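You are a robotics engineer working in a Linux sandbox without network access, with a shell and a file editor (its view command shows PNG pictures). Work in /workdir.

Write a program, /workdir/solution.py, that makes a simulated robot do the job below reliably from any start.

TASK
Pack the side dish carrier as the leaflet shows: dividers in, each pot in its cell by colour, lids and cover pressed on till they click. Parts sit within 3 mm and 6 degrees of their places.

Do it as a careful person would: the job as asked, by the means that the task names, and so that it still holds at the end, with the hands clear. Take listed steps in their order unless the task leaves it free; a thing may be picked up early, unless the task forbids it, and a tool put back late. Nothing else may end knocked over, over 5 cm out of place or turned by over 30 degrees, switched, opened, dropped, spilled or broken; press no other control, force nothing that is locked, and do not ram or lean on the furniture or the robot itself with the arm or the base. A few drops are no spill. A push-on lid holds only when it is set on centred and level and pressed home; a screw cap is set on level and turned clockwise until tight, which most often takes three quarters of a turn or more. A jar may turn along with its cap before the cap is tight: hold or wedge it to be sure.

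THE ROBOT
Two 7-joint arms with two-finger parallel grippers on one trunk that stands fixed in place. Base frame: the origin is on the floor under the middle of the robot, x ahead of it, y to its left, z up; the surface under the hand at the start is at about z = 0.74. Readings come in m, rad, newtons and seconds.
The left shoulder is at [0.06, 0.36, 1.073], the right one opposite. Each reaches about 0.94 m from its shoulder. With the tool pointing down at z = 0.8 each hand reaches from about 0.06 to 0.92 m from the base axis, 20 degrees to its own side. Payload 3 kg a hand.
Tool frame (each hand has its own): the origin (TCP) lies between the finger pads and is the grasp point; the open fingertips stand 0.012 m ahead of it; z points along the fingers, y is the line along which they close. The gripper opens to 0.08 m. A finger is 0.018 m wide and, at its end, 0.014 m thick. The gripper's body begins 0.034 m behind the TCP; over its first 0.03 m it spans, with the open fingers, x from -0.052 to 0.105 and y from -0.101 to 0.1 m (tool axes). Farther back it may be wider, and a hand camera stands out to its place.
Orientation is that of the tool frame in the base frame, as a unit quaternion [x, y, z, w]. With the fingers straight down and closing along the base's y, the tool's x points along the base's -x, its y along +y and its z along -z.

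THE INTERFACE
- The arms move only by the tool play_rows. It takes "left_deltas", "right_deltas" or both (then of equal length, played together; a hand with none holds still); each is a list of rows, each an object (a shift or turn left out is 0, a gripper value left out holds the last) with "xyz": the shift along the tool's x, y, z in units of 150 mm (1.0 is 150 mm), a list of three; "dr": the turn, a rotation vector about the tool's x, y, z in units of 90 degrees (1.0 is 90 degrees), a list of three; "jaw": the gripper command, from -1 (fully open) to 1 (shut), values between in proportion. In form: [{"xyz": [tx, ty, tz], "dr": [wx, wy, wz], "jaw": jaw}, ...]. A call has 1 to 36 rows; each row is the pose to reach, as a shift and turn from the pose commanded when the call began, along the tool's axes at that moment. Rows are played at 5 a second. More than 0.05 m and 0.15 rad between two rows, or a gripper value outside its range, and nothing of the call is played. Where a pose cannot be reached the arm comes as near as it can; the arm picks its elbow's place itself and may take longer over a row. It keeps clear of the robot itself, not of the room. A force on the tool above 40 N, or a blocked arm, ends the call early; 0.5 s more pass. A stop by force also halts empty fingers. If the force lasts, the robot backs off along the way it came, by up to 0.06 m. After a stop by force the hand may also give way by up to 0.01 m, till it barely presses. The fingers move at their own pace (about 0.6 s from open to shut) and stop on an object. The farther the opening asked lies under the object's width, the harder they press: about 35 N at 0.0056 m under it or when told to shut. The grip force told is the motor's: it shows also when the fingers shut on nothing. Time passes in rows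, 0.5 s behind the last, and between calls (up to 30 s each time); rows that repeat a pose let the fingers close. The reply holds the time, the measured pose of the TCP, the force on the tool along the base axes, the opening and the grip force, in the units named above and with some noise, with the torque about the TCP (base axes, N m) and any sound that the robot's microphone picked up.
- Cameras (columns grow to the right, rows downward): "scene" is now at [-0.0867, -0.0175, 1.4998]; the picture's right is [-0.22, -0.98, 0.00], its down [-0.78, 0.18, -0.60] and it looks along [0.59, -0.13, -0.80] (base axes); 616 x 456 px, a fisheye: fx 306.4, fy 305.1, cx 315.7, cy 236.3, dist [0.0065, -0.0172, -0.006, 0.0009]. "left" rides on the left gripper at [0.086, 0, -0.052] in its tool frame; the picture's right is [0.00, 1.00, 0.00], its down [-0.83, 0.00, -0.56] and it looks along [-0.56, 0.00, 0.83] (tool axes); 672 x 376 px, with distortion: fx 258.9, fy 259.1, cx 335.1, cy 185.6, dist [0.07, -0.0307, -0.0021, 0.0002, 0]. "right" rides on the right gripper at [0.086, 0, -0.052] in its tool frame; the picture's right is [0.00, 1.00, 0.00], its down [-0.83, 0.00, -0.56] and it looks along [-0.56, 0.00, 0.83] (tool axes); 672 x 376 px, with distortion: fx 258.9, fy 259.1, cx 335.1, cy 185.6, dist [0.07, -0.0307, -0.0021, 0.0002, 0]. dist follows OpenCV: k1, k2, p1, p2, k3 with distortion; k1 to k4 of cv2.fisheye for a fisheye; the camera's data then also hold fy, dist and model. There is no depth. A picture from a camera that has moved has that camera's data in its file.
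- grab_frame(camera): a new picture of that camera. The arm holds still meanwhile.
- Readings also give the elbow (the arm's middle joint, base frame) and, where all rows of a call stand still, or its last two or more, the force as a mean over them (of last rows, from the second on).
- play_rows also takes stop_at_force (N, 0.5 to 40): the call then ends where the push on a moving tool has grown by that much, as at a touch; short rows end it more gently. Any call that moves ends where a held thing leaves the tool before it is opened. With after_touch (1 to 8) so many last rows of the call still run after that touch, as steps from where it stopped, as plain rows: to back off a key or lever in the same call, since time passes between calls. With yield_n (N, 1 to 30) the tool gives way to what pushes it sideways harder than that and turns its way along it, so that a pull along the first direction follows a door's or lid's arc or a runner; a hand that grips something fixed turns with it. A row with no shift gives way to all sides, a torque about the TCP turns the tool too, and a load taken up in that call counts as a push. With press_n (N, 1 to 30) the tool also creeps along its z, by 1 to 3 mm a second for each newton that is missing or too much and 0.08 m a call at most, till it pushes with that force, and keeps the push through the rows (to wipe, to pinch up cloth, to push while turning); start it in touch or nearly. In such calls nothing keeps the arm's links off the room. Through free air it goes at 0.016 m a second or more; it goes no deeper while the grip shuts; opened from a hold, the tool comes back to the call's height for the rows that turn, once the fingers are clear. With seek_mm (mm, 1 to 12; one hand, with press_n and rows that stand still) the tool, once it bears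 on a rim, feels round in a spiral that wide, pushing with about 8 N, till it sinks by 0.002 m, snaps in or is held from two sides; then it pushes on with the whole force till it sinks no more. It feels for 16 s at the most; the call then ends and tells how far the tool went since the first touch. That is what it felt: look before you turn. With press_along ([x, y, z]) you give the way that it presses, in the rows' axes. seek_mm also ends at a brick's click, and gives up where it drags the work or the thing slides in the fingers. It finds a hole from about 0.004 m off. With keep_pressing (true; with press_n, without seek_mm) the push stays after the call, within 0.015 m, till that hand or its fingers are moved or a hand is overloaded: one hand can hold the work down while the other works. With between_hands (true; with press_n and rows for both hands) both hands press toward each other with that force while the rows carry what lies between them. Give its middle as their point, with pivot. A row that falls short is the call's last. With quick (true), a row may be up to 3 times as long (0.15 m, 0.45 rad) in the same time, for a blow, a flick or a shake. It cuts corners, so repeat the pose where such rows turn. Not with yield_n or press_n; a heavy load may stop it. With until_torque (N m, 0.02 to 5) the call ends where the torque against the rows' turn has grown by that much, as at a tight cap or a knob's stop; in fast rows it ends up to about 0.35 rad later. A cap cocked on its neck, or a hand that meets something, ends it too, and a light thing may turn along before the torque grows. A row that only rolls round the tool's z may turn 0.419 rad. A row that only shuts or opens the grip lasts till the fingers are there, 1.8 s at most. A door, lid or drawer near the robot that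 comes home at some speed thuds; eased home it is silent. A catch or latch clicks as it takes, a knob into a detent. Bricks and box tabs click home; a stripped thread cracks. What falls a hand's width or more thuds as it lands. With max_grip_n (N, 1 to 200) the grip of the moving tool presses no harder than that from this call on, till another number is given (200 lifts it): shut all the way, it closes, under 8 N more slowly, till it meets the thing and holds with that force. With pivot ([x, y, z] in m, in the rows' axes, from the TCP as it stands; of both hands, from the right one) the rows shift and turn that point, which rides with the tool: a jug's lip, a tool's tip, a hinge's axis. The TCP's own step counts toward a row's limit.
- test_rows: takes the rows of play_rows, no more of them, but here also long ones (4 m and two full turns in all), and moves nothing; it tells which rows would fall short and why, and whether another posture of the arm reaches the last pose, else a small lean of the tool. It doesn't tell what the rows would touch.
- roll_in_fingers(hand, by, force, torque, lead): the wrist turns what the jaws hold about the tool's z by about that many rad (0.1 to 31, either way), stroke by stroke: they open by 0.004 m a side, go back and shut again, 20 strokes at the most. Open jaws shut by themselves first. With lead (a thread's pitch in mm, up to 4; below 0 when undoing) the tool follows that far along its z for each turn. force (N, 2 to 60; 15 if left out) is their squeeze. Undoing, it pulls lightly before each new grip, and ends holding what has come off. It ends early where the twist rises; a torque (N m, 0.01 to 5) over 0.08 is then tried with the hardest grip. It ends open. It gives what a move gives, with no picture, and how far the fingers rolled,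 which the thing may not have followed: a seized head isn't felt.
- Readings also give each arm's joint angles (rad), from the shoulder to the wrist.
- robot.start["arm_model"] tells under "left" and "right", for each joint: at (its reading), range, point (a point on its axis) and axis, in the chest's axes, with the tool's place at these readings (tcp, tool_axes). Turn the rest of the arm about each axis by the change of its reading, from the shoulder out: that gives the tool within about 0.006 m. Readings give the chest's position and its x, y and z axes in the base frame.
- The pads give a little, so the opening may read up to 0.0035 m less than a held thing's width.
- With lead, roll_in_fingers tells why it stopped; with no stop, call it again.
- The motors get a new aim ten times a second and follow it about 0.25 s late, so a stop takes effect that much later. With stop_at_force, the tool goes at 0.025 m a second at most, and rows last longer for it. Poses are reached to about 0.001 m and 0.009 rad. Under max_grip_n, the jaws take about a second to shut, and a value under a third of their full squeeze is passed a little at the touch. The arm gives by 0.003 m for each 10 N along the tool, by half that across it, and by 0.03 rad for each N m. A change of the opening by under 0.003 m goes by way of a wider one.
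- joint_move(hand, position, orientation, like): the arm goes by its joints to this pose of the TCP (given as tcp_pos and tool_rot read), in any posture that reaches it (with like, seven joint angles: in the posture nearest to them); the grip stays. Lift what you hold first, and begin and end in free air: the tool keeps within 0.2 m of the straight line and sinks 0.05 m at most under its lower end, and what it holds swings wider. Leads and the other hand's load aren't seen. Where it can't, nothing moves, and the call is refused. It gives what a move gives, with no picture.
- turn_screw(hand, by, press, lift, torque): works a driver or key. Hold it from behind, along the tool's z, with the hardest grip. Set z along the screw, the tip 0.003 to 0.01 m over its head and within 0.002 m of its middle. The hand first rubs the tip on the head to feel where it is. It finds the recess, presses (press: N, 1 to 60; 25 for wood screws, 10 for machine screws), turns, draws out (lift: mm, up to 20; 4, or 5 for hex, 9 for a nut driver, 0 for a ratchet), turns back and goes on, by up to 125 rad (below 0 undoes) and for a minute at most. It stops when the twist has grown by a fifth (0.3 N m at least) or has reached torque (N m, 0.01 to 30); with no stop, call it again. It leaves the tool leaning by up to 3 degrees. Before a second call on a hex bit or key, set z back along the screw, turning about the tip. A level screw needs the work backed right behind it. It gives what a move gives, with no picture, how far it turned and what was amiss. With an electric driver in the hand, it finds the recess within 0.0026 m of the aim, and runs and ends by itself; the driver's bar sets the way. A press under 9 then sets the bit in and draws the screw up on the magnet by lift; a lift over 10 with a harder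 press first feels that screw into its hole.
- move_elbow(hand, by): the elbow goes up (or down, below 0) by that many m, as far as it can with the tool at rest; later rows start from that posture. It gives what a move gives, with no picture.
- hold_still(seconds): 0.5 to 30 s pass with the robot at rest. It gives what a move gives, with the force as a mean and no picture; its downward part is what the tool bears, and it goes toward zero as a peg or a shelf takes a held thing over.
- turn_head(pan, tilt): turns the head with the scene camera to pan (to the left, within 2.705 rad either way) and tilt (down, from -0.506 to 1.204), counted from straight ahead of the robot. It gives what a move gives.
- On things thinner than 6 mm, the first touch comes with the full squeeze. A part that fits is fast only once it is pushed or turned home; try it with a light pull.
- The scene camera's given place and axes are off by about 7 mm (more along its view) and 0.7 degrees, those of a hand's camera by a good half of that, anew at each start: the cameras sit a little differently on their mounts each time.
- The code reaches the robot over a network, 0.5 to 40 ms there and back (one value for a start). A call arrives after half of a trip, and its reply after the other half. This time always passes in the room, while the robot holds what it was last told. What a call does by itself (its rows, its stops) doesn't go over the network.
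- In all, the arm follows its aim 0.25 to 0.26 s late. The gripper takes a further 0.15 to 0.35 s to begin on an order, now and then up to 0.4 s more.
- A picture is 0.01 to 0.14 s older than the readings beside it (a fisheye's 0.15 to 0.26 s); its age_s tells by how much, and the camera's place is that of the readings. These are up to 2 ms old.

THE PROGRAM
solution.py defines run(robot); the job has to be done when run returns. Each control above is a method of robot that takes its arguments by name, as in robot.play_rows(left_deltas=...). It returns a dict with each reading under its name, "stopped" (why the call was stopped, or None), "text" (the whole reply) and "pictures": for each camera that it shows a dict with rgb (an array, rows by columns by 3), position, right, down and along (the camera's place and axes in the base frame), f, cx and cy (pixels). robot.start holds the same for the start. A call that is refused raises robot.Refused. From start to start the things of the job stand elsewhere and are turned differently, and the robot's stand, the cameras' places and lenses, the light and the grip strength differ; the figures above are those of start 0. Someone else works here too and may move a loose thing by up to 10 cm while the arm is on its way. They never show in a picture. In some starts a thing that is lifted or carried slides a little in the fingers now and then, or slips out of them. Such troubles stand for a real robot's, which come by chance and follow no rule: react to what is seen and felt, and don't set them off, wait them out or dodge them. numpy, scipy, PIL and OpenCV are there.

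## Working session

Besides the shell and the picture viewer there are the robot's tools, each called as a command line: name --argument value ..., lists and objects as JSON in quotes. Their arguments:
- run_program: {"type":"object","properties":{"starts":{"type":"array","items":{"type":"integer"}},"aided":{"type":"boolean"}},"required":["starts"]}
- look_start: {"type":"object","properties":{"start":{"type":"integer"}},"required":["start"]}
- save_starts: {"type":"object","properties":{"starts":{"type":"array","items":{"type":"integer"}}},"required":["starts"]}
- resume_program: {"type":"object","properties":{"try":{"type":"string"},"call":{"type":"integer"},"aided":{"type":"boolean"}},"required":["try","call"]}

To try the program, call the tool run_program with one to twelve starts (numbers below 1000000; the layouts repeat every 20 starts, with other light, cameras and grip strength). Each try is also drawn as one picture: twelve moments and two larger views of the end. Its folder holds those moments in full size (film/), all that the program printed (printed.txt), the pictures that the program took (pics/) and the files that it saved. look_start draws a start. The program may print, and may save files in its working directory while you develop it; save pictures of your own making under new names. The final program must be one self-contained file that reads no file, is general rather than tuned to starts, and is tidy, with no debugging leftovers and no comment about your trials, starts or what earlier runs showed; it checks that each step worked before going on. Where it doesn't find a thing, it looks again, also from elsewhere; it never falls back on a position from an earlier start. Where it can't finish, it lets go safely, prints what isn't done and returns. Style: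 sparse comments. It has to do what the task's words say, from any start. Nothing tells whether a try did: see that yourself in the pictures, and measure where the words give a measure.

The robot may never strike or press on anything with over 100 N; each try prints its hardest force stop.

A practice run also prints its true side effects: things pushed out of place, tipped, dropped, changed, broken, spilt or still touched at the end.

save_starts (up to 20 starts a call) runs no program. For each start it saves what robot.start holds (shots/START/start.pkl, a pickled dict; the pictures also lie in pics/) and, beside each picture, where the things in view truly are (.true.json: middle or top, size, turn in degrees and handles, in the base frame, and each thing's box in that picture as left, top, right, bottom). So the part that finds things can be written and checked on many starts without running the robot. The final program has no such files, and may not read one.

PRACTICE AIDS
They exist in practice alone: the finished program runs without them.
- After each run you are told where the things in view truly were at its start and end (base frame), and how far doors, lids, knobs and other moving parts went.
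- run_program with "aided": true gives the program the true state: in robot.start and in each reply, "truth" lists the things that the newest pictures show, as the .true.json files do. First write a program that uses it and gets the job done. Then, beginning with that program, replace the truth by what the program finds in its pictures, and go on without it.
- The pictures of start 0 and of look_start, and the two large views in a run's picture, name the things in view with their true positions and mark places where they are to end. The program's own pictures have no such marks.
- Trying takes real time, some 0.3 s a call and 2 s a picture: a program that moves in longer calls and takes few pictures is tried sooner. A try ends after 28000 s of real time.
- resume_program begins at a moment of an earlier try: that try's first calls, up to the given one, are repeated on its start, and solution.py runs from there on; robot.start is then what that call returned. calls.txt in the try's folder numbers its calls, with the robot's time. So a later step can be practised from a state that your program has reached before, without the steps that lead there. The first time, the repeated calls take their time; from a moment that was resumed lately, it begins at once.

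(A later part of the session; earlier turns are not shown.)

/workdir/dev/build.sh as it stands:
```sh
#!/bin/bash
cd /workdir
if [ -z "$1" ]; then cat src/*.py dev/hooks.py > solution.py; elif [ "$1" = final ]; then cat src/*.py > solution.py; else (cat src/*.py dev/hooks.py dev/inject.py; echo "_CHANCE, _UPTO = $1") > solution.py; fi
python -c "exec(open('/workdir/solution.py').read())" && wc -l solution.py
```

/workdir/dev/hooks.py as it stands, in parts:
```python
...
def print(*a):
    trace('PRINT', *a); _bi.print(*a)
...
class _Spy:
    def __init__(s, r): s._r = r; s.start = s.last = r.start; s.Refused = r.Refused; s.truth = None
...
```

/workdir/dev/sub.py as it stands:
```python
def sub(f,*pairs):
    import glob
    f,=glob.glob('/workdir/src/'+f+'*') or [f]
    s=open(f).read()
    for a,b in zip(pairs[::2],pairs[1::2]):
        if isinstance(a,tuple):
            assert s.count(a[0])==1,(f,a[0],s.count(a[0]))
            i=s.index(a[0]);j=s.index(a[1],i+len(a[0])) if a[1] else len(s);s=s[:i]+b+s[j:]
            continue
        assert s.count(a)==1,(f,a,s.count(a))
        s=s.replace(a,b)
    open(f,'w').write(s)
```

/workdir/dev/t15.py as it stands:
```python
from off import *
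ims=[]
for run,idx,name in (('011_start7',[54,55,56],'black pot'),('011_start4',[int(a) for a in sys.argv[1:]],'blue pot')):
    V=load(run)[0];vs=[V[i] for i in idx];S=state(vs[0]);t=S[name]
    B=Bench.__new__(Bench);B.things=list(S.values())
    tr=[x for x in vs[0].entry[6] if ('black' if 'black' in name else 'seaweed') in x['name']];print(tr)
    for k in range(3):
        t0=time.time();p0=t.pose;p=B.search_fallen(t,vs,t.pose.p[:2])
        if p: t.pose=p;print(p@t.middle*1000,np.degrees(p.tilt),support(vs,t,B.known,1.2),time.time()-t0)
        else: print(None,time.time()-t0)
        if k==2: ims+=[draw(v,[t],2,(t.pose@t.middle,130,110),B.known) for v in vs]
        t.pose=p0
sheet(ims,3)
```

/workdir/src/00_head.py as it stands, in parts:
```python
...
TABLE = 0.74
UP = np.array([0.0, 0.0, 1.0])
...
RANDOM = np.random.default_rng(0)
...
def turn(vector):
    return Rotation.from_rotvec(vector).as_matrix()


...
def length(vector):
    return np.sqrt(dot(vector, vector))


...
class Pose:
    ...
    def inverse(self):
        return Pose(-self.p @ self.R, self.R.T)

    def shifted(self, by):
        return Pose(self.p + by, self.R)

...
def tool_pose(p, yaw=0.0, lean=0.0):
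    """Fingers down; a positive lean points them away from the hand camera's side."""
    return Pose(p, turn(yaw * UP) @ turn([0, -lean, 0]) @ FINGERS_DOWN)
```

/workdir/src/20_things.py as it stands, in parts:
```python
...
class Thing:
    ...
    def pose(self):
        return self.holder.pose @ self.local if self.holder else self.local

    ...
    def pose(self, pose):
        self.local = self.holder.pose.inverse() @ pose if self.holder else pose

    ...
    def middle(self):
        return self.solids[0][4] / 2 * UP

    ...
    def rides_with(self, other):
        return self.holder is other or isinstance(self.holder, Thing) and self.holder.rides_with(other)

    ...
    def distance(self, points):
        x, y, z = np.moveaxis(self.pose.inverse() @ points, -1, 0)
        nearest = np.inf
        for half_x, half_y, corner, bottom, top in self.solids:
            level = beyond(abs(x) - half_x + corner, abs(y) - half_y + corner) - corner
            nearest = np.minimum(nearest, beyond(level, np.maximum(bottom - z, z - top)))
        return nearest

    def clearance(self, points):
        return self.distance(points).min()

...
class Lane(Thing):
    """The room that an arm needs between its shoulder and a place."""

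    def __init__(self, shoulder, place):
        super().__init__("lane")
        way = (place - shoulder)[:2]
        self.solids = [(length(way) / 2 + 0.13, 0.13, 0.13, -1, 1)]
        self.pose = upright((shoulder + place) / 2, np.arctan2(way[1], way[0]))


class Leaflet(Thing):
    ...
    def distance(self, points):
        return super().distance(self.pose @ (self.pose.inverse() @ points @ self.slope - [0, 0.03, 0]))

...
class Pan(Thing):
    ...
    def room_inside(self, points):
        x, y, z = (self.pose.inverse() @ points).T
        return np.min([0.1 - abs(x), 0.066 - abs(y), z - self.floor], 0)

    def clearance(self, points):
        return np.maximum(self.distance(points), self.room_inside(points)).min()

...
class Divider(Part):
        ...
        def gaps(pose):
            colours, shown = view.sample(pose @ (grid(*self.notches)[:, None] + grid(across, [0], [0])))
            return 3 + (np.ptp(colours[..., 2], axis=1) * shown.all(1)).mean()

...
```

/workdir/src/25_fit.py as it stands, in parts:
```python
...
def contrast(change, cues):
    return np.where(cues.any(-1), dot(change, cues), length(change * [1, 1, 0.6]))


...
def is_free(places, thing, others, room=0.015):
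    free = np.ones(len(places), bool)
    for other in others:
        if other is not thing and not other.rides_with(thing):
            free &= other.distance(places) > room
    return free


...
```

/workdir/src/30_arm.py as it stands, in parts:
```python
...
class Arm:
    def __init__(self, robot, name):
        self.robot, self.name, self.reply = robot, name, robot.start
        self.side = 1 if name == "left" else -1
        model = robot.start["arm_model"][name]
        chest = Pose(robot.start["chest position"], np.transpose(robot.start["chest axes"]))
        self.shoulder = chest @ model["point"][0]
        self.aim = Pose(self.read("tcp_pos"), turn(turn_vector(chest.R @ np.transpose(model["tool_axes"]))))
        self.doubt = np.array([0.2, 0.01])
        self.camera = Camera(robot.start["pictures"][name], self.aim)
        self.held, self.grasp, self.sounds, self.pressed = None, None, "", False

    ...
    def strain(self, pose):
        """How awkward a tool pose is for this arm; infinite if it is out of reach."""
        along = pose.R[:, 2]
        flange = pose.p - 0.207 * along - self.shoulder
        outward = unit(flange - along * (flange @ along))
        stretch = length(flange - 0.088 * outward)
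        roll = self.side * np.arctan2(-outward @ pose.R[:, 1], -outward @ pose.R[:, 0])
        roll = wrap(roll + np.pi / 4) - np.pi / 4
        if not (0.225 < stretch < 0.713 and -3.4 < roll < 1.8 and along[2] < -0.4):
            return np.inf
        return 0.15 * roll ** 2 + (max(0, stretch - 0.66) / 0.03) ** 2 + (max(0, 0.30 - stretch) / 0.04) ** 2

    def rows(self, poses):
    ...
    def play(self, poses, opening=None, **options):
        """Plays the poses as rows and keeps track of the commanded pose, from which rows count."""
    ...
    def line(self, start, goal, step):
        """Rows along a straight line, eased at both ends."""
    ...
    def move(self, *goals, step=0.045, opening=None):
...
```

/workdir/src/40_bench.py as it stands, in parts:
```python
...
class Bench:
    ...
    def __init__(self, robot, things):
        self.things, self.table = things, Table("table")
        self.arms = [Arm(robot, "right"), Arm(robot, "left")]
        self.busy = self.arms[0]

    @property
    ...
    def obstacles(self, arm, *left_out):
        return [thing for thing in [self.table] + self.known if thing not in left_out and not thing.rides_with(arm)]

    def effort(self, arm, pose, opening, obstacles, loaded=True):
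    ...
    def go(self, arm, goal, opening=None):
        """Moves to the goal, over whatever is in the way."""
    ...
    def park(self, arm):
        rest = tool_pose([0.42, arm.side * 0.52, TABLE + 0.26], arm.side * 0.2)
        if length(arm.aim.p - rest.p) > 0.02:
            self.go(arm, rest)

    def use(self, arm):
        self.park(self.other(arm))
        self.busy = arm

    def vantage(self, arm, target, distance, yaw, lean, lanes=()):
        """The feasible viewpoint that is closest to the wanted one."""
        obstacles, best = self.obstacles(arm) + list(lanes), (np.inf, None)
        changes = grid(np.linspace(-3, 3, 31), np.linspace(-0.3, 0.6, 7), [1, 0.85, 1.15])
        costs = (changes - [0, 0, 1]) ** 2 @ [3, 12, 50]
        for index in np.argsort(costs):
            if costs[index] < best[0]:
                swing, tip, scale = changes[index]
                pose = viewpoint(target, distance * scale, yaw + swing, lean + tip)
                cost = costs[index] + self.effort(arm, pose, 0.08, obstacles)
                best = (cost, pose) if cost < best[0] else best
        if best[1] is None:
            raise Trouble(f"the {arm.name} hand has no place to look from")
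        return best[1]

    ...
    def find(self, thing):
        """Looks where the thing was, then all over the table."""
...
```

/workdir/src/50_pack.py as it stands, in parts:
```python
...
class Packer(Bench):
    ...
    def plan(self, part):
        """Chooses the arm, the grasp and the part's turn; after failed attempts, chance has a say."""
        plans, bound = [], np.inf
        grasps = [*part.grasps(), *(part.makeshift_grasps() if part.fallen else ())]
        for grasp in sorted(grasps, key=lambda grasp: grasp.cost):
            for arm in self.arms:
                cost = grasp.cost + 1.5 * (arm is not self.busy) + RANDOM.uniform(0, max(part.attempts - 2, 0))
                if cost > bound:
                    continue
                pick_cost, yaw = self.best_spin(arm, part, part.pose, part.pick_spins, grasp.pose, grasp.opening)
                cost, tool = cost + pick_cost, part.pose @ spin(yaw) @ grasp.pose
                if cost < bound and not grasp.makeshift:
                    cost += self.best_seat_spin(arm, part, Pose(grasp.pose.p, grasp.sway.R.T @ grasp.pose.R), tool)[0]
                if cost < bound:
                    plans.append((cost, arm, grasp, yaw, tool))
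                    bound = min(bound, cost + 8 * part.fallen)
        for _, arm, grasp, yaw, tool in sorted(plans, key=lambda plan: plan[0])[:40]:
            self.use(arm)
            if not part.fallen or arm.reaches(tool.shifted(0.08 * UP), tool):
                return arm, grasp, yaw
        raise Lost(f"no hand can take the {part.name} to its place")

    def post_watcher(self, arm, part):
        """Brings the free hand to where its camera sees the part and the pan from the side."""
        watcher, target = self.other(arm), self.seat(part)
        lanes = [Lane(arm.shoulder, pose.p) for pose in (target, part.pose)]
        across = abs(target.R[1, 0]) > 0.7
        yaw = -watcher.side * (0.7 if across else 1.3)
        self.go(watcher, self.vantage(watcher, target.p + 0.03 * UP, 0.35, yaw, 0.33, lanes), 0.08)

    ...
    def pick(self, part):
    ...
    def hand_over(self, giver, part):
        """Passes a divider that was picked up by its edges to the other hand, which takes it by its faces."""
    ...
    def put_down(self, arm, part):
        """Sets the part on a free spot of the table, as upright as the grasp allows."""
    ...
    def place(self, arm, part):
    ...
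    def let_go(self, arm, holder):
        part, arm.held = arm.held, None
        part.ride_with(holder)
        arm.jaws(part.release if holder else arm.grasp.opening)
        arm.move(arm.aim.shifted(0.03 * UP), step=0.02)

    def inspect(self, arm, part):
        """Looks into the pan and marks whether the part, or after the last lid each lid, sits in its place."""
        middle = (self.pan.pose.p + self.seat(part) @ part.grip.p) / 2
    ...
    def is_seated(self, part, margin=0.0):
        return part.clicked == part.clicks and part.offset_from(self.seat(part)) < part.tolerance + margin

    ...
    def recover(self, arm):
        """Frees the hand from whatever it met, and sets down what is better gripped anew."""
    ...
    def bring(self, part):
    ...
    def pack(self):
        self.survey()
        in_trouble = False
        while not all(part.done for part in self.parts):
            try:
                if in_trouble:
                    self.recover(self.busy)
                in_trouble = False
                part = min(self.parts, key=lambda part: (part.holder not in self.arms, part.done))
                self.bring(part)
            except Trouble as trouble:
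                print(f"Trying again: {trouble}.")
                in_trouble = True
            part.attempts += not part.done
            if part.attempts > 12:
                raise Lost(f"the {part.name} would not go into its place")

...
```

View /workdir/dev/m.png

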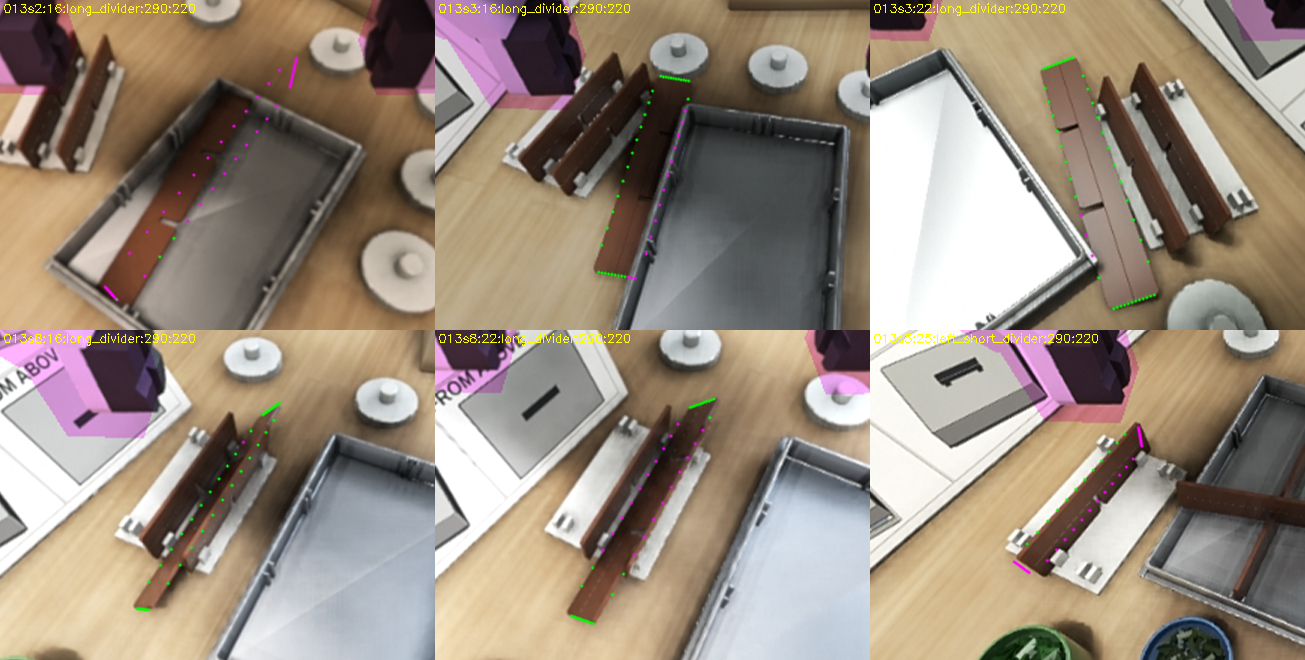

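```bash
cd /workdir/dev && grep -h "gone? pan" ../runs/012*/trace.txt | awk '{print $7}' | sort | head -8 | tr '\n' ' '; cat > e7.py <<'EOF'
from sub import sub
sub('20',
'''    def clearance(self, points):
        return self.distance(points).min()
''','''    def gaps(self, points):
        """Like the distance, but a hollow counts as free."""
        return self.distance(points)
''',
'''    def clearance(self, points):
        return np.maximum(self.distance(points), self.room_inside(points)).min()
''','''    def gaps(self, points):
        return np.maximum(self.distance(points), self.room_inside(points))
''')
sub('25',
('def hidden(points','def contrast('),
'''def hidden(thing, points, eye, others):
    """What is down in the pan counts as hidden, as the steel mirrors it, unless a fallen thing has to be made out."""
    rays = points[:, None] + (eye - points)[:, None] * np.linspace(0.1, 0.9, 40)[:, None] ** 2
    blocked = np.zeros(len(points), bool)
    for other in others:
        if other is not thing and other.distance(rays[::4, ::4]).min() < 0.03:
            blocked |= (other.gaps(rays) if thing.fallen else other.distance(rays)).min(1) < 0.001
    return blocked


''',
'~hidden(points, eye, [other for other in others if other is not thing])','~hidden(thing, points, eye, others)')
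sub('40','min(thing.clearance(hand), 3 * thing.clearance(tips))','min(thing.gaps(hand).min(), 3 * thing.gaps(tips).min())',
'thing.clearance(swept) > 0.011','thing.gaps(swept).min() > 0.011',
'is_free(pose @ part.middle[None], part, others, 0.001)','is_free(pose @ part.middle[None], part, others, 0.003)')
sub('50',
'''        self.go(taker, tool_pose(taker.aim.p, taker.aim.yaw))
        self.post_watcher(taker, part)
''','''        self.go(taker, tool_pose(taker.aim.p, taker.aim.yaw))
''',
'''        if part.needs_watching and not grasp.makeshift:
            self.post_watcher(arm, part)
''','''        if part.fallen:
            self.pan.missed = True
        elif part.needs_watching:
            self.post_watcher(arm, part)
''',
('''    def bring(self, part):''','''    def pack(self):'''),
'''    def bring(self, part):
        """Takes the part a step closer to its seat; all the way if nothing is amiss."""
        for thing in [self.pan] + self.parts:
            if thing.missed:
                self.find(thing)
        if part.holder in self.arms:
            self.use(part.holder)
            if part.needs_watching:
                self.post_watcher(self.busy, part)
        elif self.is_seated(part, 0.002) and self.inspect(self.busy, part):
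            return
        else:
            self.pick(part)
        if self.busy.grasp.makeshift and part in self.dividers:
            self.hand_over(self.busy, part)
        elif self.busy.grasp.makeshift:
            self.put_down(self.busy, part)
        elif not self.pan.missed:
            self.place(self.busy, part)
            self.inspect(self.busy, part)

''',
'''            seated.done = self.is_seated(seated)
''','''            seated.done = self.is_seated(seated)
        return part.done
''')
EOF
python e7.py; grep -n clearance ../src/*; sed -i "s/^for run,idx,name in .*/for run,idx,name in eval(sys.argv[1]):/; s/    tr=\[x for x.*/    print([x for x in vs[0].entry[6] if name.split()[0].replace('left','short').replace('right','short') in x['name'] and x['tilt']])/; s/,130,110)/,200,150)/" t15.py;  python t15.py "[('013_start2',[15,16,17],'long divider'),('013_start5',[24,25,26],'left short divider')]"; ./build.sh "{'Pot': 0.6, 'Lid': 0.6, 'Cover': 1.0}, 16"
```

```text
0.77 0.84 0.84 0.87 0.88 0.90 0.90 0.91 [{'name': 'long divider', 'centre': [0.587, 0.043, 0.753], 'size': [0.199, 0.003, 0.034], 'yaw': -87.0, 'tilt': 72, 'foot_top_z': [0.744, 0.762]}]
1539 solution.pyTraceback (most recent call last):
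  File "/workdir/dev/t15.py", line 8, in <module>
    t0=time.time();p0=t.pose;p=B.search_fallen(t,vs,t.pose.p[:2])
                               ~~~~~~~~~~~~~~~^^^^^^^^^^^^^^^^^^^
  File "/workdir/src/40_bench.py", line 118, in search_fallen
    score, pose = best_fit(views, part, self.known, [start], [0.01] * 3 + [0.2] * 3, 1.2)
                  ~~~~~~~~^^^^^^^^^^^^^^^^^^^^^^^^^^^^^^^^^^^^^^^^^^^^^^^^^^^^^^^^^^^^^^^
  File "/workdir/src/25_fit.py", line 154, in best_fit
    fit(views, {thing: slack}, others, (6, 4, 2.5, 1.5, 1.5))
    ~~~^^^^^^^^^^^^^^^^^^^^^^^^^^^^^^^^^^^^^^^^^^^^^^^^^^^^^^
  File "/workdir/src/25_fit.py", line 62, in fit
    match = Match(view, thing, others, window)
  File "/workdir/src/25_fit.py", line 34, in __init__
    self.usable = clear[:, 4:-4].all(1) & ~hidden(thing, points, eye, others)
                                           ~~~~~~^^^^^^^^^^^^^^^^^^^^^^^^^^^^
  File "/workdir/src/25_fit.py", line 10, in hidden
    blocked |= (other.gaps(rays) if thing.fallen else other.distance(rays)).min(1) < 0.001
                ~~~~~~~~~~^^^^^^
  File "/workdir/src/20_things.py", line 186, in gaps
    return np.maximum(self.distance(points), self.room_inside(points))
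           ~~~~~~~~~~^^^^^^^^^^^^^^^^^^^^^^^^^^^^^^^^^^^^^^^^^^^^^^^^^
ValueError: operands could not be broadcast together with shapes (48,40) (40,48) 
```

run_program --starts '[2,3,5,8]' --aided true

```text
start 2: the program crashed; ended at 595 s after 378 calls; force stops 0; side effects: none; picture: runs/014_start2/film.png
truly, at the start (base frame, m): carrier pan middle [0.554, 0.046, 0.753], turned -95.0 degrees; long divider middle [0.754, 0.036, 0.762], turned -69.0 degrees; short divider middle [0.698, 0.015, 0.762], turned -69.0 degrees; short divider middle [0.726, 0.025, 0.762], turned -69.0 degrees; kimchi pot middle [0.412, 0.336, 0.763], turned 58.0 degrees; spinach pot middle [0.751, 0.191, 0.763], turned -177.0 degrees; pickled radish pot middle [0.557, 0.328, 0.763], turned 65.0 degrees; black bean pot middle [0.434, 0.218, 0.763], turned -48.0 degrees; bean sprout pot middle [0.674, 0.346, 0.763], turned -69.0 degrees; seaweed pot middle [0.549, 0.236, 0.763], turned 0.0 degrees; pot lid middle [0.413, 0.129, 0.751], turned 91.0 degrees; pot lid middle [0.415, 0.023, 0.751], turned 20.0 degrees; pot lid middle [0.412, -0.064, 0.751], turned 93.0 degrees; pot lid middle [0.425, -0.158, 0.751], turned 15.0 degrees; pot lid middle [0.535, -0.168, 0.751], turned 117.0 degrees; pot lid middle [0.679, -0.168, 0.751], turned 170.0 degrees
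truly, at the end (base frame, m): carrier pan middle [0.554, 0.046, 0.753], turned -95.0 degrees; long divider middle [0.554, 0.045, 0.761], turned -95.0 degrees; short divider middle [0.557, 0.079, 0.761], turned -5.0 degrees; short divider middle [0.552, 0.011, 0.761], turned -5.0 degrees; kimchi pot middle [0.593, 0.111, 0.767], turned 19.0 degrees; spinach pot middle [0.589, 0.042, 0.767], turned 136.0 degrees; pickled radish pot middle [0.583, -0.024, 0.767], turned 30.0 degrees; black bean pot middle [0.524, 0.116, 0.767], turned -83.0 degrees; bean sprout pot middle [0.52, 0.047, 0.767], turned -118.0 degrees; seaweed pot middle [0.514, -0.019, 0.767], turned -35.0 degrees; pot lid middle [0.413, 0.13, 0.751], turned 90.0 degrees; pot lid middle [0.415, 0.023, 0.751], turned 20.0 degrees; pot lid middle [0.417, 0.064, 0.751], turned 92.0 degrees; pot lid middle [0.589, 0.042, 0.795], turned 40.0 degrees; pot lid middle [0.583, -0.024, 0.795], turned 97.0 degrees; pot lid middle [0.593, 0.111, 0.795], turned -104.0 degrees
Trying again: the red pot has left the fingers.
Trying again: the green pot has left the fingers.
Trying again: the black pot has left the fingers.
Trying again: the white pot has left the fingers.
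Trying again: the blue pot has left the fingers.
Trying again: the lid of the yellow pot has left the fingers.
Trying again: the lid of the black pot has left the fingers.
Traceback (most recent call last):
  File "solution.py", line 1503, in run
    _run(_Spy(robot))
    ~~~~^^^^^^^^^^^^^
  File "solution.py", line 1392, in run
    packer.pack()
    ~~~~~~~~~~~^^
  File "solution.py", line 1532, in _pack2
    return _pack(self)
  File "solution.py", line 1368, in pack
    self.bring(part)
    ~~~~~~~~~~^^^^^^
  File "solution.py", line 1342, in bring
    self.find(thing)
    ~~~~~~~~~^^^^^^^
  File "solution.py", line 1316, in find
    super().find(thing)
    ~~~~~~~~~~~~^^^^^^^
  File "solution.py", line 1051, in find
    pose = isinstance(thing, Part) and self.search_fallen(thing, views, place)
                                       ~~~~~~~~~~~~~~~~~~^^^^^^^^^^^^^^^^^^^^^
  File "solution.py", line 1487, in _sf2
    r = _sf(self, part, views, middle)
  File "solution.py", line 1005, in search_fallen
    score, pose = best_fit(views, part, self.known, [start], [0.01] * 3 + [0.2] * 3, 1.2)
                  ~~~~~~~~^^^^^^^^^^^^^^^^^^^^^^^^^^^^^^^^^^^^^^^^^^^^^^^^^^^^^^^^^^^^^^^
  File "solution.py", line 736, in best_fit
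    fit(views, {thing: slack}, others, (6, 4, 2.5, 1.5, 1.5))
    ~~~^^^^^^^^^^^^^^^^^^^^^^^^^^^^^^^^^^^^^^^^^^^^^^^^^^^^^^
  File "solution.py", line 644, in fit
    match = Match(view, thing, others, window)
  File "solution.py", line 616, in __init__
    self.usable = clear[:, 4:-4].all(1) & ~hidden(thing, points, eye, others)
                                           ~~~~~~^^^^^^^^^^^^^^^^^^^^^^^^^^^^
  File "solution.py", line 592, in hidden
    blocked |= (other.gaps(rays) if thing.fallen else other.distance(rays)).min(1) < 0.001
                ~~~~~~~~~~^^^^^^
  File "solution.py", line 387, in gaps
    return np.maximum(self.distance(points), self.room_inside(points))
           ~~~~~~~~~~^^^^^^^^^^^^^^^^^^^^^^^^^^^^^^^^^^^^^^^^^^^^^^^^^
ValueError: operands could not be broadcast together with shapes (72,40) (40,72)

start 3: the program crashed; ended at 387 s after 246 calls; force stops 0; side effects: none; picture: runs/014_start3/film.png
truly, at the start (base frame, m): carrier pan middle [0.451, -0.023, 0.753], turned -83.0 degrees; long divider middle [0.648, -0.082, 0.762], turned -98.0 degrees; short divider middle [0.589, -0.074, 0.762], turned -98.0 degrees; short divider middle [0.618, -0.078, 0.762], turned -98.0 degrees; kimchi pot middle [0.332, 0.334, 0.763], turned 111.0 degrees; spinach pot middle [0.627, 0.169, 0.763], turned 20.0 degrees; pickled radish pot middle [0.434, 0.326, 0.763], turned 20.0 degrees; black bean pot middle [0.384, 0.196, 0.763], turned 22.0 degrees; bean sprout pot middle [0.626, 0.315, 0.763], turned -25.0 degrees; seaweed pot middle [0.508, 0.223, 0.763], turned -1.0 degrees; pot lid middle [0.311, 0.061, 0.751], turned 93.0 degrees; pot lid middle [0.298, -0.021, 0.751], turned 102.0 degrees; pot lid middle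 [0.3, -0.154, 0.751], turned 102.0 degrees; pot lid middle [0.381, -0.195, 0.751], turned 92.0 degrees; pot lid middle [0.471, -0.204, 0.751], turned 88.0 degrees; pot lid middle [0.57, -0.192, 0.751], turned -170.0 degrees
truly, at the end (base frame, m): carrier pan middle [0.452, -0.023, 0.753], turned -83.0 degrees; long divider middle [0.452, -0.022, 0.761], turned -83.0 degrees; short divider middle [0.447, 0.011, 0.761], turned 7.0 degrees; short divider middle [0.456, -0.057, 0.761], turned 7.0 degrees; kimchi pot middle [0.477, 0.047, 0.767], turned 88.0 degrees; spinach pot middle [0.485, -0.019, 0.767], turned 38.0 degrees; pickled radish pot middle [0.495, 0.306, 0.763], turned 29.0 degrees; black bean pot middle [0.41, 0.04, 0.767], turned 9.0 degrees; bean sprout pot middle [0.418, -0.027, 0.767], turned -73.0 degrees; seaweed pot middle [0.426, -0.095, 0.767], turned -9.0 degrees; pot lid middle [0.311, 0.061, 0.751], turned 93.0 degrees; pot lid middle [0.298, -0.021, 0.751], turned 102.0 degrees; pot lid middle [0.3, -0.154, 0.751], turned 102.0 degrees; pot lid middle [0.381, -0.195, 0.751], turned 92.0 degrees; pot lid middle [0.471, -0.204, 0.751], turned 88.0 degrees; pot lid middle [0.571, -0.018, 0.752], turned -43.0 degrees
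ht arm did not arrive (out of reach).
Trying again: the right arm did not arrive (out of reach).
Trying again: the right arm did not arrive (out of reach).
SKIP yellow pot the yellow pot would not go into its place
Trying again: the black pot has left the fingers.
Trying again: the blue pot has left the fingers.
Trying again: the lid of the red pot has left the fingers.
Traceback (most recent call last):
  File "solution.py", line 1503, in run
    _run(_Spy(robot))
    ~~~~^^^^^^^^^^^^^
  File "solution.py", line 1392, in run
    packer.pack()
    ~~~~~~~~~~~^^
  File "solution.py", line 1532, in _pack2
    return _pack(self)
  File "solution.py", line 1368, in pack
    self.bring(part)
    ~~~~~~~~~~^^^^^^
  File "solution.py", line 1342, in bring
    self.find(thing)
    ~~~~~~~~~^^^^^^^
  File "solution.py", line 1316, in find
    super().find(thing)
    ~~~~~~~~~~~~^^^^^^^
  File "solution.py", line 1051, in find
    pose = isinstance(thing, Part) and self.search_fallen(thing, views, place)
                                       ~~~~~~~~~~~~~~~~~~^^^^^^^^^^^^^^^^^^^^^
  File "solution.py", line 1487, in _sf2
    r = _sf(self, part, views, middle)
  File "solution.py", line 1005, in search_fallen
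    score, pose = best_fit(views, part, self.known, [start], [0.01] * 3 + [0.2] * 3, 1.2)
                  ~~~~~~~~^^^^^^^^^^^^^^^^^^^^^^^^^^^^^^^^^^^^^^^^^^^^^^^^^^^^^^^^^^^^^^^
  File "solution.py", line 736, in best_fit
    fit(views, {thing: slack}, others, (6, 4, 2.5, 1.5, 1.5))
    ~~~^^^^^^^^^^^^^^^^^^^^^^^^^^^^^^^^^^^^^^^^^^^^^^^^^^^^^^
  File "solution.py", line 644, in fit
    match = Match(view, thing, others, window)
  File "solution.py", line 616, in __init__
    self.usable = clear[:, 4:-4].all(1) & ~hidden(thing, points, eye, others)
                                           ~~~~~~^^^^^^^^^^^^^^^^^^^^^^^^^^^^
  File "solution.py", line 592, in hidden
    blocked |= (other.gaps(rays) if thing.fallen else other.distance(rays)).min(1) < 0.001
                ~~~~~~~~~~^^^^^^
  File "solution.py", line 387, in gaps
    return np.maximum(self.distance(points), self.room_inside(points))
           ~~~~~~~~~~^^^^^^^^^^^^^^^^^^^^^^^^^^^^^^^^^^^^^^^^^^^^^^^^^
ValueError: operands could not be broadcast together with shapes (72,40) (40,72)

start 5: the program crashed; ended at 448 s after 258 calls; force stops 0; side effects: none; picture: runs/014_start5/film.png
truly, at the start (base frame, m): carrier pan middle [0.555, -0.07, 0.753], turned -90.0 degrees; long divider middle [0.72, -0.004, 0.762], turned -93.0 degrees; short divider middle [0.66, -0.001, 0.762], turned -93.0 degrees; short divider middle [0.69, -0.002, 0.762], turned -93.0 degrees; kimchi pot middle [0.463, 0.27, 0.763], turned -51.0 degrees; spinach pot middle [0.642, 0.117, 0.763], turned -137.0 degrees; pickled radish pot middle [0.553, 0.223, 0.763], turned -88.0 degrees; black bean pot middle [0.477, 0.162, 0.763], turned -75.0 degrees; bean sprout pot middle [0.65, 0.248, 0.763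], turned -76.0 degrees; seaweed pot middle [0.561, 0.079, 0.763], turned 90.0 degrees; pot lid middle [0.42, 0.014, 0.751], turned 47.0 degrees; pot lid middle [0.394, -0.079, 0.751], turned -95.0 degrees; pot lid middle [0.428, -0.167, 0.751], turned -3.0 degrees; pot lid middle [0.44, -0.314, 0.751], turned 112.0 degrees; pot lid middle [0.565, -0.3, 0.751], turned 2.0 degrees; pot lid middle [0.667, -0.238, 0.751], turned -100.0 degrees
truly, at the end (base frame, m): carrier pan middle [0.555, -0.07, 0.753], turned -90.0 degrees; long divider middle [0.555, -0.071, 0.761], turned -90.0 degrees; short divider middle [0.555, -0.036, 0.761], turned 0.0 degrees; short divider middle [0.555, -0.104, 0.761], turned 0.0 degrees; kimchi pot middle [0.588, -0.001, 0.767], turned -82.0 degrees; spinach pot middle [0.588, -0.07, 0.767], turned -154.0 degrees; pickled radish pot middle [0.588, -0.139, 0.767], turned -118.0 degrees; black bean pot middle [0.519, 0.003, 0.775], turned -87.0 degrees; bean sprout pot middle [0.65, 0.248, 0.763], turned -76.0 degrees; seaweed pot middle [0.629, 0.124, 0.763], turned 89.0 degrees; pot lid middle [0.42, 0.014, 0.751], turned 47.0 degrees; pot lid middle [0.394, -0.079, 0.751], turned -95.0 degrees; pot lid middle [0.428, -0.167, 0.751], turned -3.0 degrees; pot lid middle [0.44, -0.314, 0.751], turned 112.0 degrees; pot lid middle [0.565, -0.3, 0.751], turned 2.0 degrees; pot lid middle [0.667, -0.238, 0.751], turned -100.0 degrees
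Trying again: the red pot has left the fingers.
Trying again: the green pot has left the fingers.
Trying again: the yellow pot has left the fingers.
Trying again: the black pot has left the fingers.
Traceback (most recent call last):
  File "solution.py", line 1503, in run
    _run(_Spy(robot))
    ~~~~^^^^^^^^^^^^^
  File "solution.py", line 1392, in run
    packer.pack()
    ~~~~~~~~~~~^^
  File "solution.py", line 1532, in _pack2
    return _pack(self)
  File "solution.py", line 1368, in pack
    self.bring(part)
    ~~~~~~~~~~^^^^^^
  File "solution.py", line 1342, in bring
    self.find(thing)
    ~~~~~~~~~^^^^^^^
  File "solution.py", line 1316, in find
    super().find(thing)
    ~~~~~~~~~~~~^^^^^^^
  File "solution.py", line 1051, in find
    pose = isinstance(thing, Part) and self.search_fallen(thing, views, place)
                                       ~~~~~~~~~~~~~~~~~~^^^^^^^^^^^^^^^^^^^^^
  File "solution.py", line 1487, in _sf2
    r = _sf(self, part, views, middle)
  File "solution.py", line 1005, in search_fallen
    score, pose = best_fit(views, part, self.known, [start], [0.01] * 3 + [0.2] * 3, 1.2)
                  ~~~~~~~~^^^^^^^^^^^^^^^^^^^^^^^^^^^^^^^^^^^^^^^^^^^^^^^^^^^^^^^^^^^^^^^
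  File "solution.py", line 736, in best_fit
    fit(views, {thing: slack}, others, (6, 4, 2.5, 1.5, 1.5))
    ~~~^^^^^^^^^^^^^^^^^^^^^^^^^^^^^^^^^^^^^^^^^^^^^^^^^^^^^^
  File "solution.py", line 644, in fit
    match = Match(view, thing, others, window)
  File "solution.py", line 616, in __init__
    self.usable = clear[:, 4:-4].all(1) & ~hidden(thing, points, eye, others)
                                           ~~~~~~^^^^^^^^^^^^^^^^^^^^^^^^^^^^
  File "solution.py", line 592, in hidden
    blocked |= (other.gaps(rays) if thing.fallen else other.distance(rays)).min(1) < 0.001
                ~~~~~~~~~~^^^^^^
  File "solution.py", line 387, in gaps
    return np.maximum(self.distance(points), self.room_inside(points))
           ~~~~~~~~~~^^^^^^^^^^^^^^^^^^^^^^^^^^^^^^^^^^^^^^^^^^^^^^^^^
ValueError: operands could not be broadcast together with shapes (60,40) (40,60)

start 8: the program crashed; ended at 232 s after 135 calls; force stops 0; side effects: none; picture: runs/014_start8/film.png
truly, at the start (base frame, m): carrier pan middle [0.505, -0.02, 0.753], turned -90.0 degrees; long divider middle [0.687, -0.03, 0.762], turned -89.0 degrees; short divider middle [0.627, -0.031, 0.762], turned -89.0 degrees; short divider middle [0.657, -0.031, 0.762], turned -89.0 degrees; kimchi pot middle [0.345, 0.214, 0.763], turned -169.0 degrees; spinach pot middle [0.658, 0.15, 0.763], turned 0.0 degrees; pickled radish pot middle [0.631, 0.231, 0.763], turned 119.0 degrees; black bean pot middle [0.421, 0.151, 0.763], turned -174.0 degrees; bean sprout pot middle [0.631, 0.362, 0.763], turned -20.0 degrees; seaweed pot middle [0.53, 0.211, 0.763], turned 146.0 degrees; pot lid middle [0.324, 0.088, 0.751], turned 67.0 degrees; pot lid middle [0.355, -0.009, 0.751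], turned 113.0 degrees; pot lid middle [0.352, -0.147, 0.751], turned 81.0 degrees; pot lid middle [0.439, -0.196, 0.751], turned 83.0 degrees; pot lid middle [0.549, -0.196, 0.751], turned 93.0 degrees; pot lid middle [0.694, -0.198, 0.751], turned -82.0 degrees
truly, at the end (base frame, m): carrier pan middle [0.505, -0.019, 0.753], turned -90.0 degrees; long divider middle [0.505, -0.019, 0.761], turned -90.0 degrees; short divider middle [0.505, 0.015, 0.761], turned 0.0 degrees; short divider middle [0.505, -0.053, 0.761], turned 0.0 degrees; kimchi pot middle [0.539, 0.05, 0.767], turned -173.0 degrees; spinach pot middle [0.61, 0.078, 0.765], turned -15.0 degrees; pickled radish pot middle [0.631, 0.231, 0.763], turned 119.0 degrees; black bean pot middle [0.421, 0.151, 0.763], turned -174.0 degrees; bean sprout pot middle [0.631, 0.362, 0.763], turned -20.0 degrees; seaweed pot middle [0.53, 0.211, 0.763], turned 146.0 degrees; pot lid middle [0.324, 0.088, 0.751], turned 67.0 degrees; pot lid middle [0.355, -0.009, 0.751], turned 113.0 degrees; pot lid middle [0.352, -0.147, 0.751], turned 81.0 degrees; pot lid middle [0.439, -0.196, 0.751], turned 83.0 degrees; pot lid middle [0.549, -0.196, 0.751], turned 93.0 degrees; pot lid middle [0.694, -0.198, 0.751], turned -82.0 degrees
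Trying again: the red pot has left the fingers.
Trying again: the green pot has left the fingers.
Traceback (most recent call last):
  File "solution.py", line 1503, in run
    _run(_Spy(robot))
    ~~~~^^^^^^^^^^^^^
  File "solution.py", line 1392, in run
    packer.pack()
    ~~~~~~~~~~~^^
  File "solution.py", line 1532, in _pack2
    return _pack(self)
  File "solution.py", line 1368, in pack
    self.bring(part)
    ~~~~~~~~~~^^^^^^
  File "solution.py", line 1342, in bring
    self.find(thing)
    ~~~~~~~~~^^^^^^^
  File "solution.py", line 1316, in find
    super().find(thing)
    ~~~~~~~~~~~~^^^^^^^
  File "solution.py", line 1051, in find
    pose = isinstance(thing, Part) and self.search_fallen(thing, views, place)
                                       ~~~~~~~~~~~~~~~~~~^^^^^^^^^^^^^^^^^^^^^
  File "solution.py", line 1487, in _sf2
    r = _sf(self, part, views, middle)
  File "solution.py", line 1005, in search_fallen
    score, pose = best_fit(views, part, self.known, [start], [0.01] * 3 + [0.2] * 3, 1.2)
                  ~~~~~~~~^^^^^^^^^^^^^^^^^^^^^^^^^^^^^^^^^^^^^^^^^^^^^^^^^^^^^^^^^^^^^^^
  File "solution.py", line 736, in best_fit
    fit(views, {thing: slack}, others, (6, 4, 2.5, 1.5, 1.5))
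    ~~~^^^^^^^^^^^^^^^^^^^^^^^^^^^^^^^^^^^^^^^^^^^^^^^^^^^^^^
  File "solution.py", line 644, in fit
    match = Match(view, thing, others, window)
  File "solution.py", line 616, in __init__
    self.usable = clear[:, 4:-4].all(1) & ~hidden(thing, points, eye, others)
                                           ~~~~~~^^^^^^^^^^^^^^^^^^^^^^^^^^^^
  File "solution.py", line 592, in hidden
    blocked |= (other.gaps(rays) if thing.fallen else other.distance(rays)).min(1) < 0.001
                ~~~~~~~~~~^^^^^^
  File "solution.py", line 387, in gaps
    return np.maximum(self.distance(points), self.room_inside(points))
           ~~~~~~~~~~^^^^^^^^^^^^^^^^^^^^^^^^^^^^^^^^^^^^^^^^^^^^^^^^^
ValueError: operands could not be broadcast together with shapes (60,40) (40,60)
```

```bash
cd /workdir/dev && python - <<'EOF'
from sub import sub
sub('20','''        x, y, z = (self.pose.inverse() @ points).T
''','''        x, y, z = np.moveaxis(self.pose.inverse() @ points, -1, 0)
''')
EOF
python t15.py "[('013_start2',[15,16,17],'long divider'),('013_start5',[24,25,26],'left short divider')]"; grep -m1 -B14 -A5 'PRINT.*out of reach' ../runs/014_start3/trace.txt | sed 's/  */ /g' | cut -c1-330
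```

```text
[{'name': 'long divider', 'centre': [0.587, 0.043, 0.753], 'size': [0.199, 0.003, 0.034], 'yaw': -87.0, 'tilt': 72, 'foot_top_z': [0.744, 0.762]}]
[587.14  42.17 753.05] 68.19083215403991 0.8413162873801133 1.8799457550048828
[587.09  42.14 753.14] 67.9513412057625 0.8407759337795707 1.8060581684112549
[587.09  42.15 753.15] 67.9056726697924 0.8402393664931295 1.8258626461029053
[{'name': 'short divider', 'centre': [0.558, -0.035, 0.778], 'size': [0.131, 0.003, 0.034], 'yaw': 15.0, 'tilt': 5, 'foot_top_z': [0.756, 0.8]}]
[734.21  37.99 728.61] 89.1864946547564 0.8727835850031287 1.8879079818725586
[732.81  11.94 728.47] 92.43438590874193 0.838549832503001 1.6884186267852783
[720.61  14.56 742.84] 117.27461179108532 0.6271851753276555 1.7300834655761719
track pan None 1.00->1.00 fit 1.00 [ 0.1 -0.2 0. ] [ 0 0 -1] at [ 0.4522 -0.0229 0.74 ] y1.695 moved 0.3 err[0.2 0.1 0. ] tilt 0/0 0s
track green pot None 0.80->0.85 fit 0.85 [-0.5 -0.6 -0. ] [0 0 0] at [ 0.4854 -0.0192 0.744 ] y-1.446 moved 0.7 err[ 0.4 -0.2 -0. ] tilt 0/0 0s
INSPECT [('green pot', True, 0.7)]
PLAN yellow pot right cost 1.0 [ 0. 0. 48.7] [ 0. -0.2 0. ] open 0.080 makeshift False yaw 0.52 0s
 #118 t202.5 r n10 [0.4131 0.3144 0.8766] y0.52 e[ 0.2 0.6 -2. ] [-5 3 -4] F[0.2, -0.2, 0.1] w0.0801 | [0.915, 0.927, 0.267, 1.176, -0.241, 1.073, 0.675]
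 #119 picture 39 right
track yellow pot None 0.85->0.84 fit 0.84 [ 0.3 -0.3 0. ] [0 0 0] at [0.4339 0.3255 0.74 ] y0.524 moved 0.4 err[-0.1 -0.5 0. ] tilt 0/0 0s
 #120 t203.9 r n4 [0.4291 0.323 0.8184] y0.52 e[0.3 0.5 0.3] [-3 0 -6] F[-0.6, -0.4, -0.9] w0.0801 | [0.967, 0.97, 0.171, 1.285, -0.361, 0.754, 0.782]
 #121 t206.1 r n8 [0.4354 0.325 0.7897] y0.52 e[ 1.5 -0.5 1. ] [-4 0 -4] F[0.5, -1.1, 0.8] w0.0801 {'stop_at_force': 4} | [0.97, 1.045, 0.162, 1.225, -0.363, 0.738, 0.775]
 #122 picture 40 right
gone? yellow pot True sight 1.00 share 0.12
PRINT Trying again: the yellow pot is not between the fingers.
 #123 t207.4 r n4 [0.4353 0.3243 0.8183] y0.52 e[ 0.9 -1. -0.7] [-5 0 -6] F[-0.8, 0.5, 0.0] w0.0801 | [0.965, 0.986, 0.169, 1.258, -0.356, 0.766, 0.77]
 #124 t208.8 r n6 [0.3986 0.3151 0.9112] y0.35 e[ 20.1 5. -43.4] [ 25 -88 76] F[0.6, -0.3, 0.1] w0.0801 {'right hand out of reach, approached as far as the arm can': 'row 4 (row 4: the arm would meet the other arm; short by 0.023 m and 0.052 rad)'} | [0.948, 0.853, 0.237, 1.208, -0.195, 1.11, 0.848]
PRINT Trying again: the right arm did not arrive (out of reach).
 #125 t209.5 r n4 [0.3985 0.3152 0.9116] y0.35 e[ -0.1 0.1 -29.6] [0 0 0] F[-0.7, -0.9, -0.2] w0.0801 {'right hand out of reach, approached as far as the arm can': 'row 1 (row 1: the arm would meet the other arm; short by 0.006 m and 0.0 rad)'} | [0.948, 0.853, 0.239, 1.206, -0.195, 1.112, 0.846]
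PRINT Trying again: the right arm did not arrive (out of reach).
 #126 t210.2 r n4 [0.3985 0.3152 0.9116] y0.35 e[ -0. 0. -30.] [0 0 0] F[0.1, 0.8, 0.5] w0.0801 {'right hand out of reach, approached as far as the arm can': 'row 1 (row 1: the arm would meet the other arm; short by 0.006 m and 0.0 rad)'} | [0.948, 0.853, 0.239, 1.208, -0.195, 1.112, 0.846]
PRINT Trying again: the right arm did not arrive (out of reach).
 #127 t210.9 r n4 [0.3985 0.3152 0.9116] y0.35 e[ -0. 0. -30.] [0 0 0] F[-0.8, -0.6, 0.2] w0.0801 {'right hand out of reach, approached as far as the arm can': 'row 1 (row 1: the arm would meet the other arm; short by 0.006 m and 0.0 rad)'} | [0.948, 0.853, 0.239, 1.208, -0.195, 1.112, 0.846]
```

```bash
cd /workdir/dev && cat > e8.py <<'EOF'
from sub import sub
sub('20',
'''    def __init__(self, shoulder, place):''','''    def __init__(self, shoulder, place, half_width):''',
'''[(length(way) / 2 + 0.13, 0.13, 0.13, -1, 1)]''','''[(length(way) / 2 + half_width, half_width, half_width, -1, 1)]''')
sub('30',
'''        self.doubt = np.array([0.2, 0.01])
''','''        self.doubt = np.array([0.2, 0.01])
        self.rest = tool_pose([0.37, self.side * 0.55, TABLE + 0.3], -self.side * 0.7)
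''',
'''        return 0.15 * roll ** 2 + (max(0, stretch - 0.66) / 0.03) ** 2 + (max(0, 0.30 - stretch) / 0.04) ** 2
''','''        excess = (stretch - 0.66) / 0.03, (0.3 - stretch) / 0.04, (-self.side * pose.p[1] - 0.17) / 0.09
        return 0.15 * roll ** 2 + (np.maximum(excess, 0) ** 2).sum()
''')
sub('40',
'''        self.busy = self.arms[0]
''','''        self.busy, self.setbacks = self.arms[0], 0
''',
'''        return [thing for thing in [self.table] + self.known if thing not in left_out and not thing.rides_with(arm)]
''','''        fixed = [self.table, Lane(self.other(arm).shoulder, self.other(arm).rest.p, 0.1)]
        return fixed + [thing for thing in self.known if thing not in left_out and not thing.rides_with(arm)]

    def whim(self, count=None):
        """A random cost, so that a choice which keeps failing is not made for ever."""
        return RANDOM.uniform(0, 1.5 * max(self.setbacks - 1, 0), count)
''',
'''        costs = (changes - [0, 0, 1]) ** 2 @ [3, 12, 50]''','''        costs = (changes - [0, 0, 1]) ** 2 @ [3, 12, 50] + 4 * self.whim(len(changes))''',
('''        rest = tool_pose([0.42''','''    def use('''),'''        if length(arm.aim.p - arm.rest.p) > 0.02:
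            self.go(arm, arm.rest)

''',
'''            if score > part.sure - 0.17 and is_free(pose @ part.middle[None], part, others, 0.003)[0]:
''','''            if score < part.sure - 0.17 or (pose @ part.hull)[:, 2].min() < TABLE - 0.004:
                continue
            if is_free(pose @ part.hull, part, others, 0.005).mean() > 0.3:
''')
sub('50','Lane(arm.shoulder, pose.p)','Lane(arm.shoulder, pose.p, 0.13)',
'''Chooses the arm, the grasp and the part's turn; after failed attempts, chance has a say.''','''Chooses the arm, the grasp and the part's turn.''',
'RANDOM.uniform(0, max(part.attempts - 2, 0))','self.whim()',
'''        arm.move(arm.aim.shifted(0.03 * UP), step=0.02)
        if part and part not in self.dividers and not self.pan.missed:
            self.put_down(arm, part)
''','''        arm.play(arm.line(arm.aim, arm.aim.shifted(0.03 * UP), 0.02))
        if not part and self.setbacks > 2:
            self.park(arm)
        if part and part not in self.dividers and not self.pan.missed:
            self.put_down(arm, part)
''',
('''        in_trouble = False
        while not all''','''            part.attempts += not part.done'''),
'''        while not all(part.done for part in self.parts):
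            try:
                if self.setbacks:
                    self.recover(self.busy)
                part = min(self.parts, key=lambda part: (part.holder not in self.arms, part.done))
                self.bring(part)
                self.setbacks = 0
            except Trouble as trouble:
                print(f"Trying again: {trouble}.")
                self.setbacks += 1
''')
EOF
python e8.py; python t15.py "[('013_start5',[24,25,26],'left short divider')]"
for s in 2 3 5 8; do tail -8 ../runs/014_start$s/trace.txt | grep -o 'picture [0-9]*' | tr '\n' ' '; echo; done
```

```text
[{'name': 'short divider', 'centre': [0.558, -0.035, 0.778], 'size': [0.131, 0.003, 0.034], 'yaw': 15.0, 'tilt': 5, 'foot_top_z': [0.756, 0.8]}]
None 1.9444470405578613
[694.28  -2.88 762.26] 167.7126552036469 0.7090502155238183 1.725630760192871
None 1.7303400039672852
picture 116 picture 117 picture 118 
picture 71 picture 72 picture 73 
picture 78 picture 79 picture 80 
picture 42 picture 43 picture 44 
```

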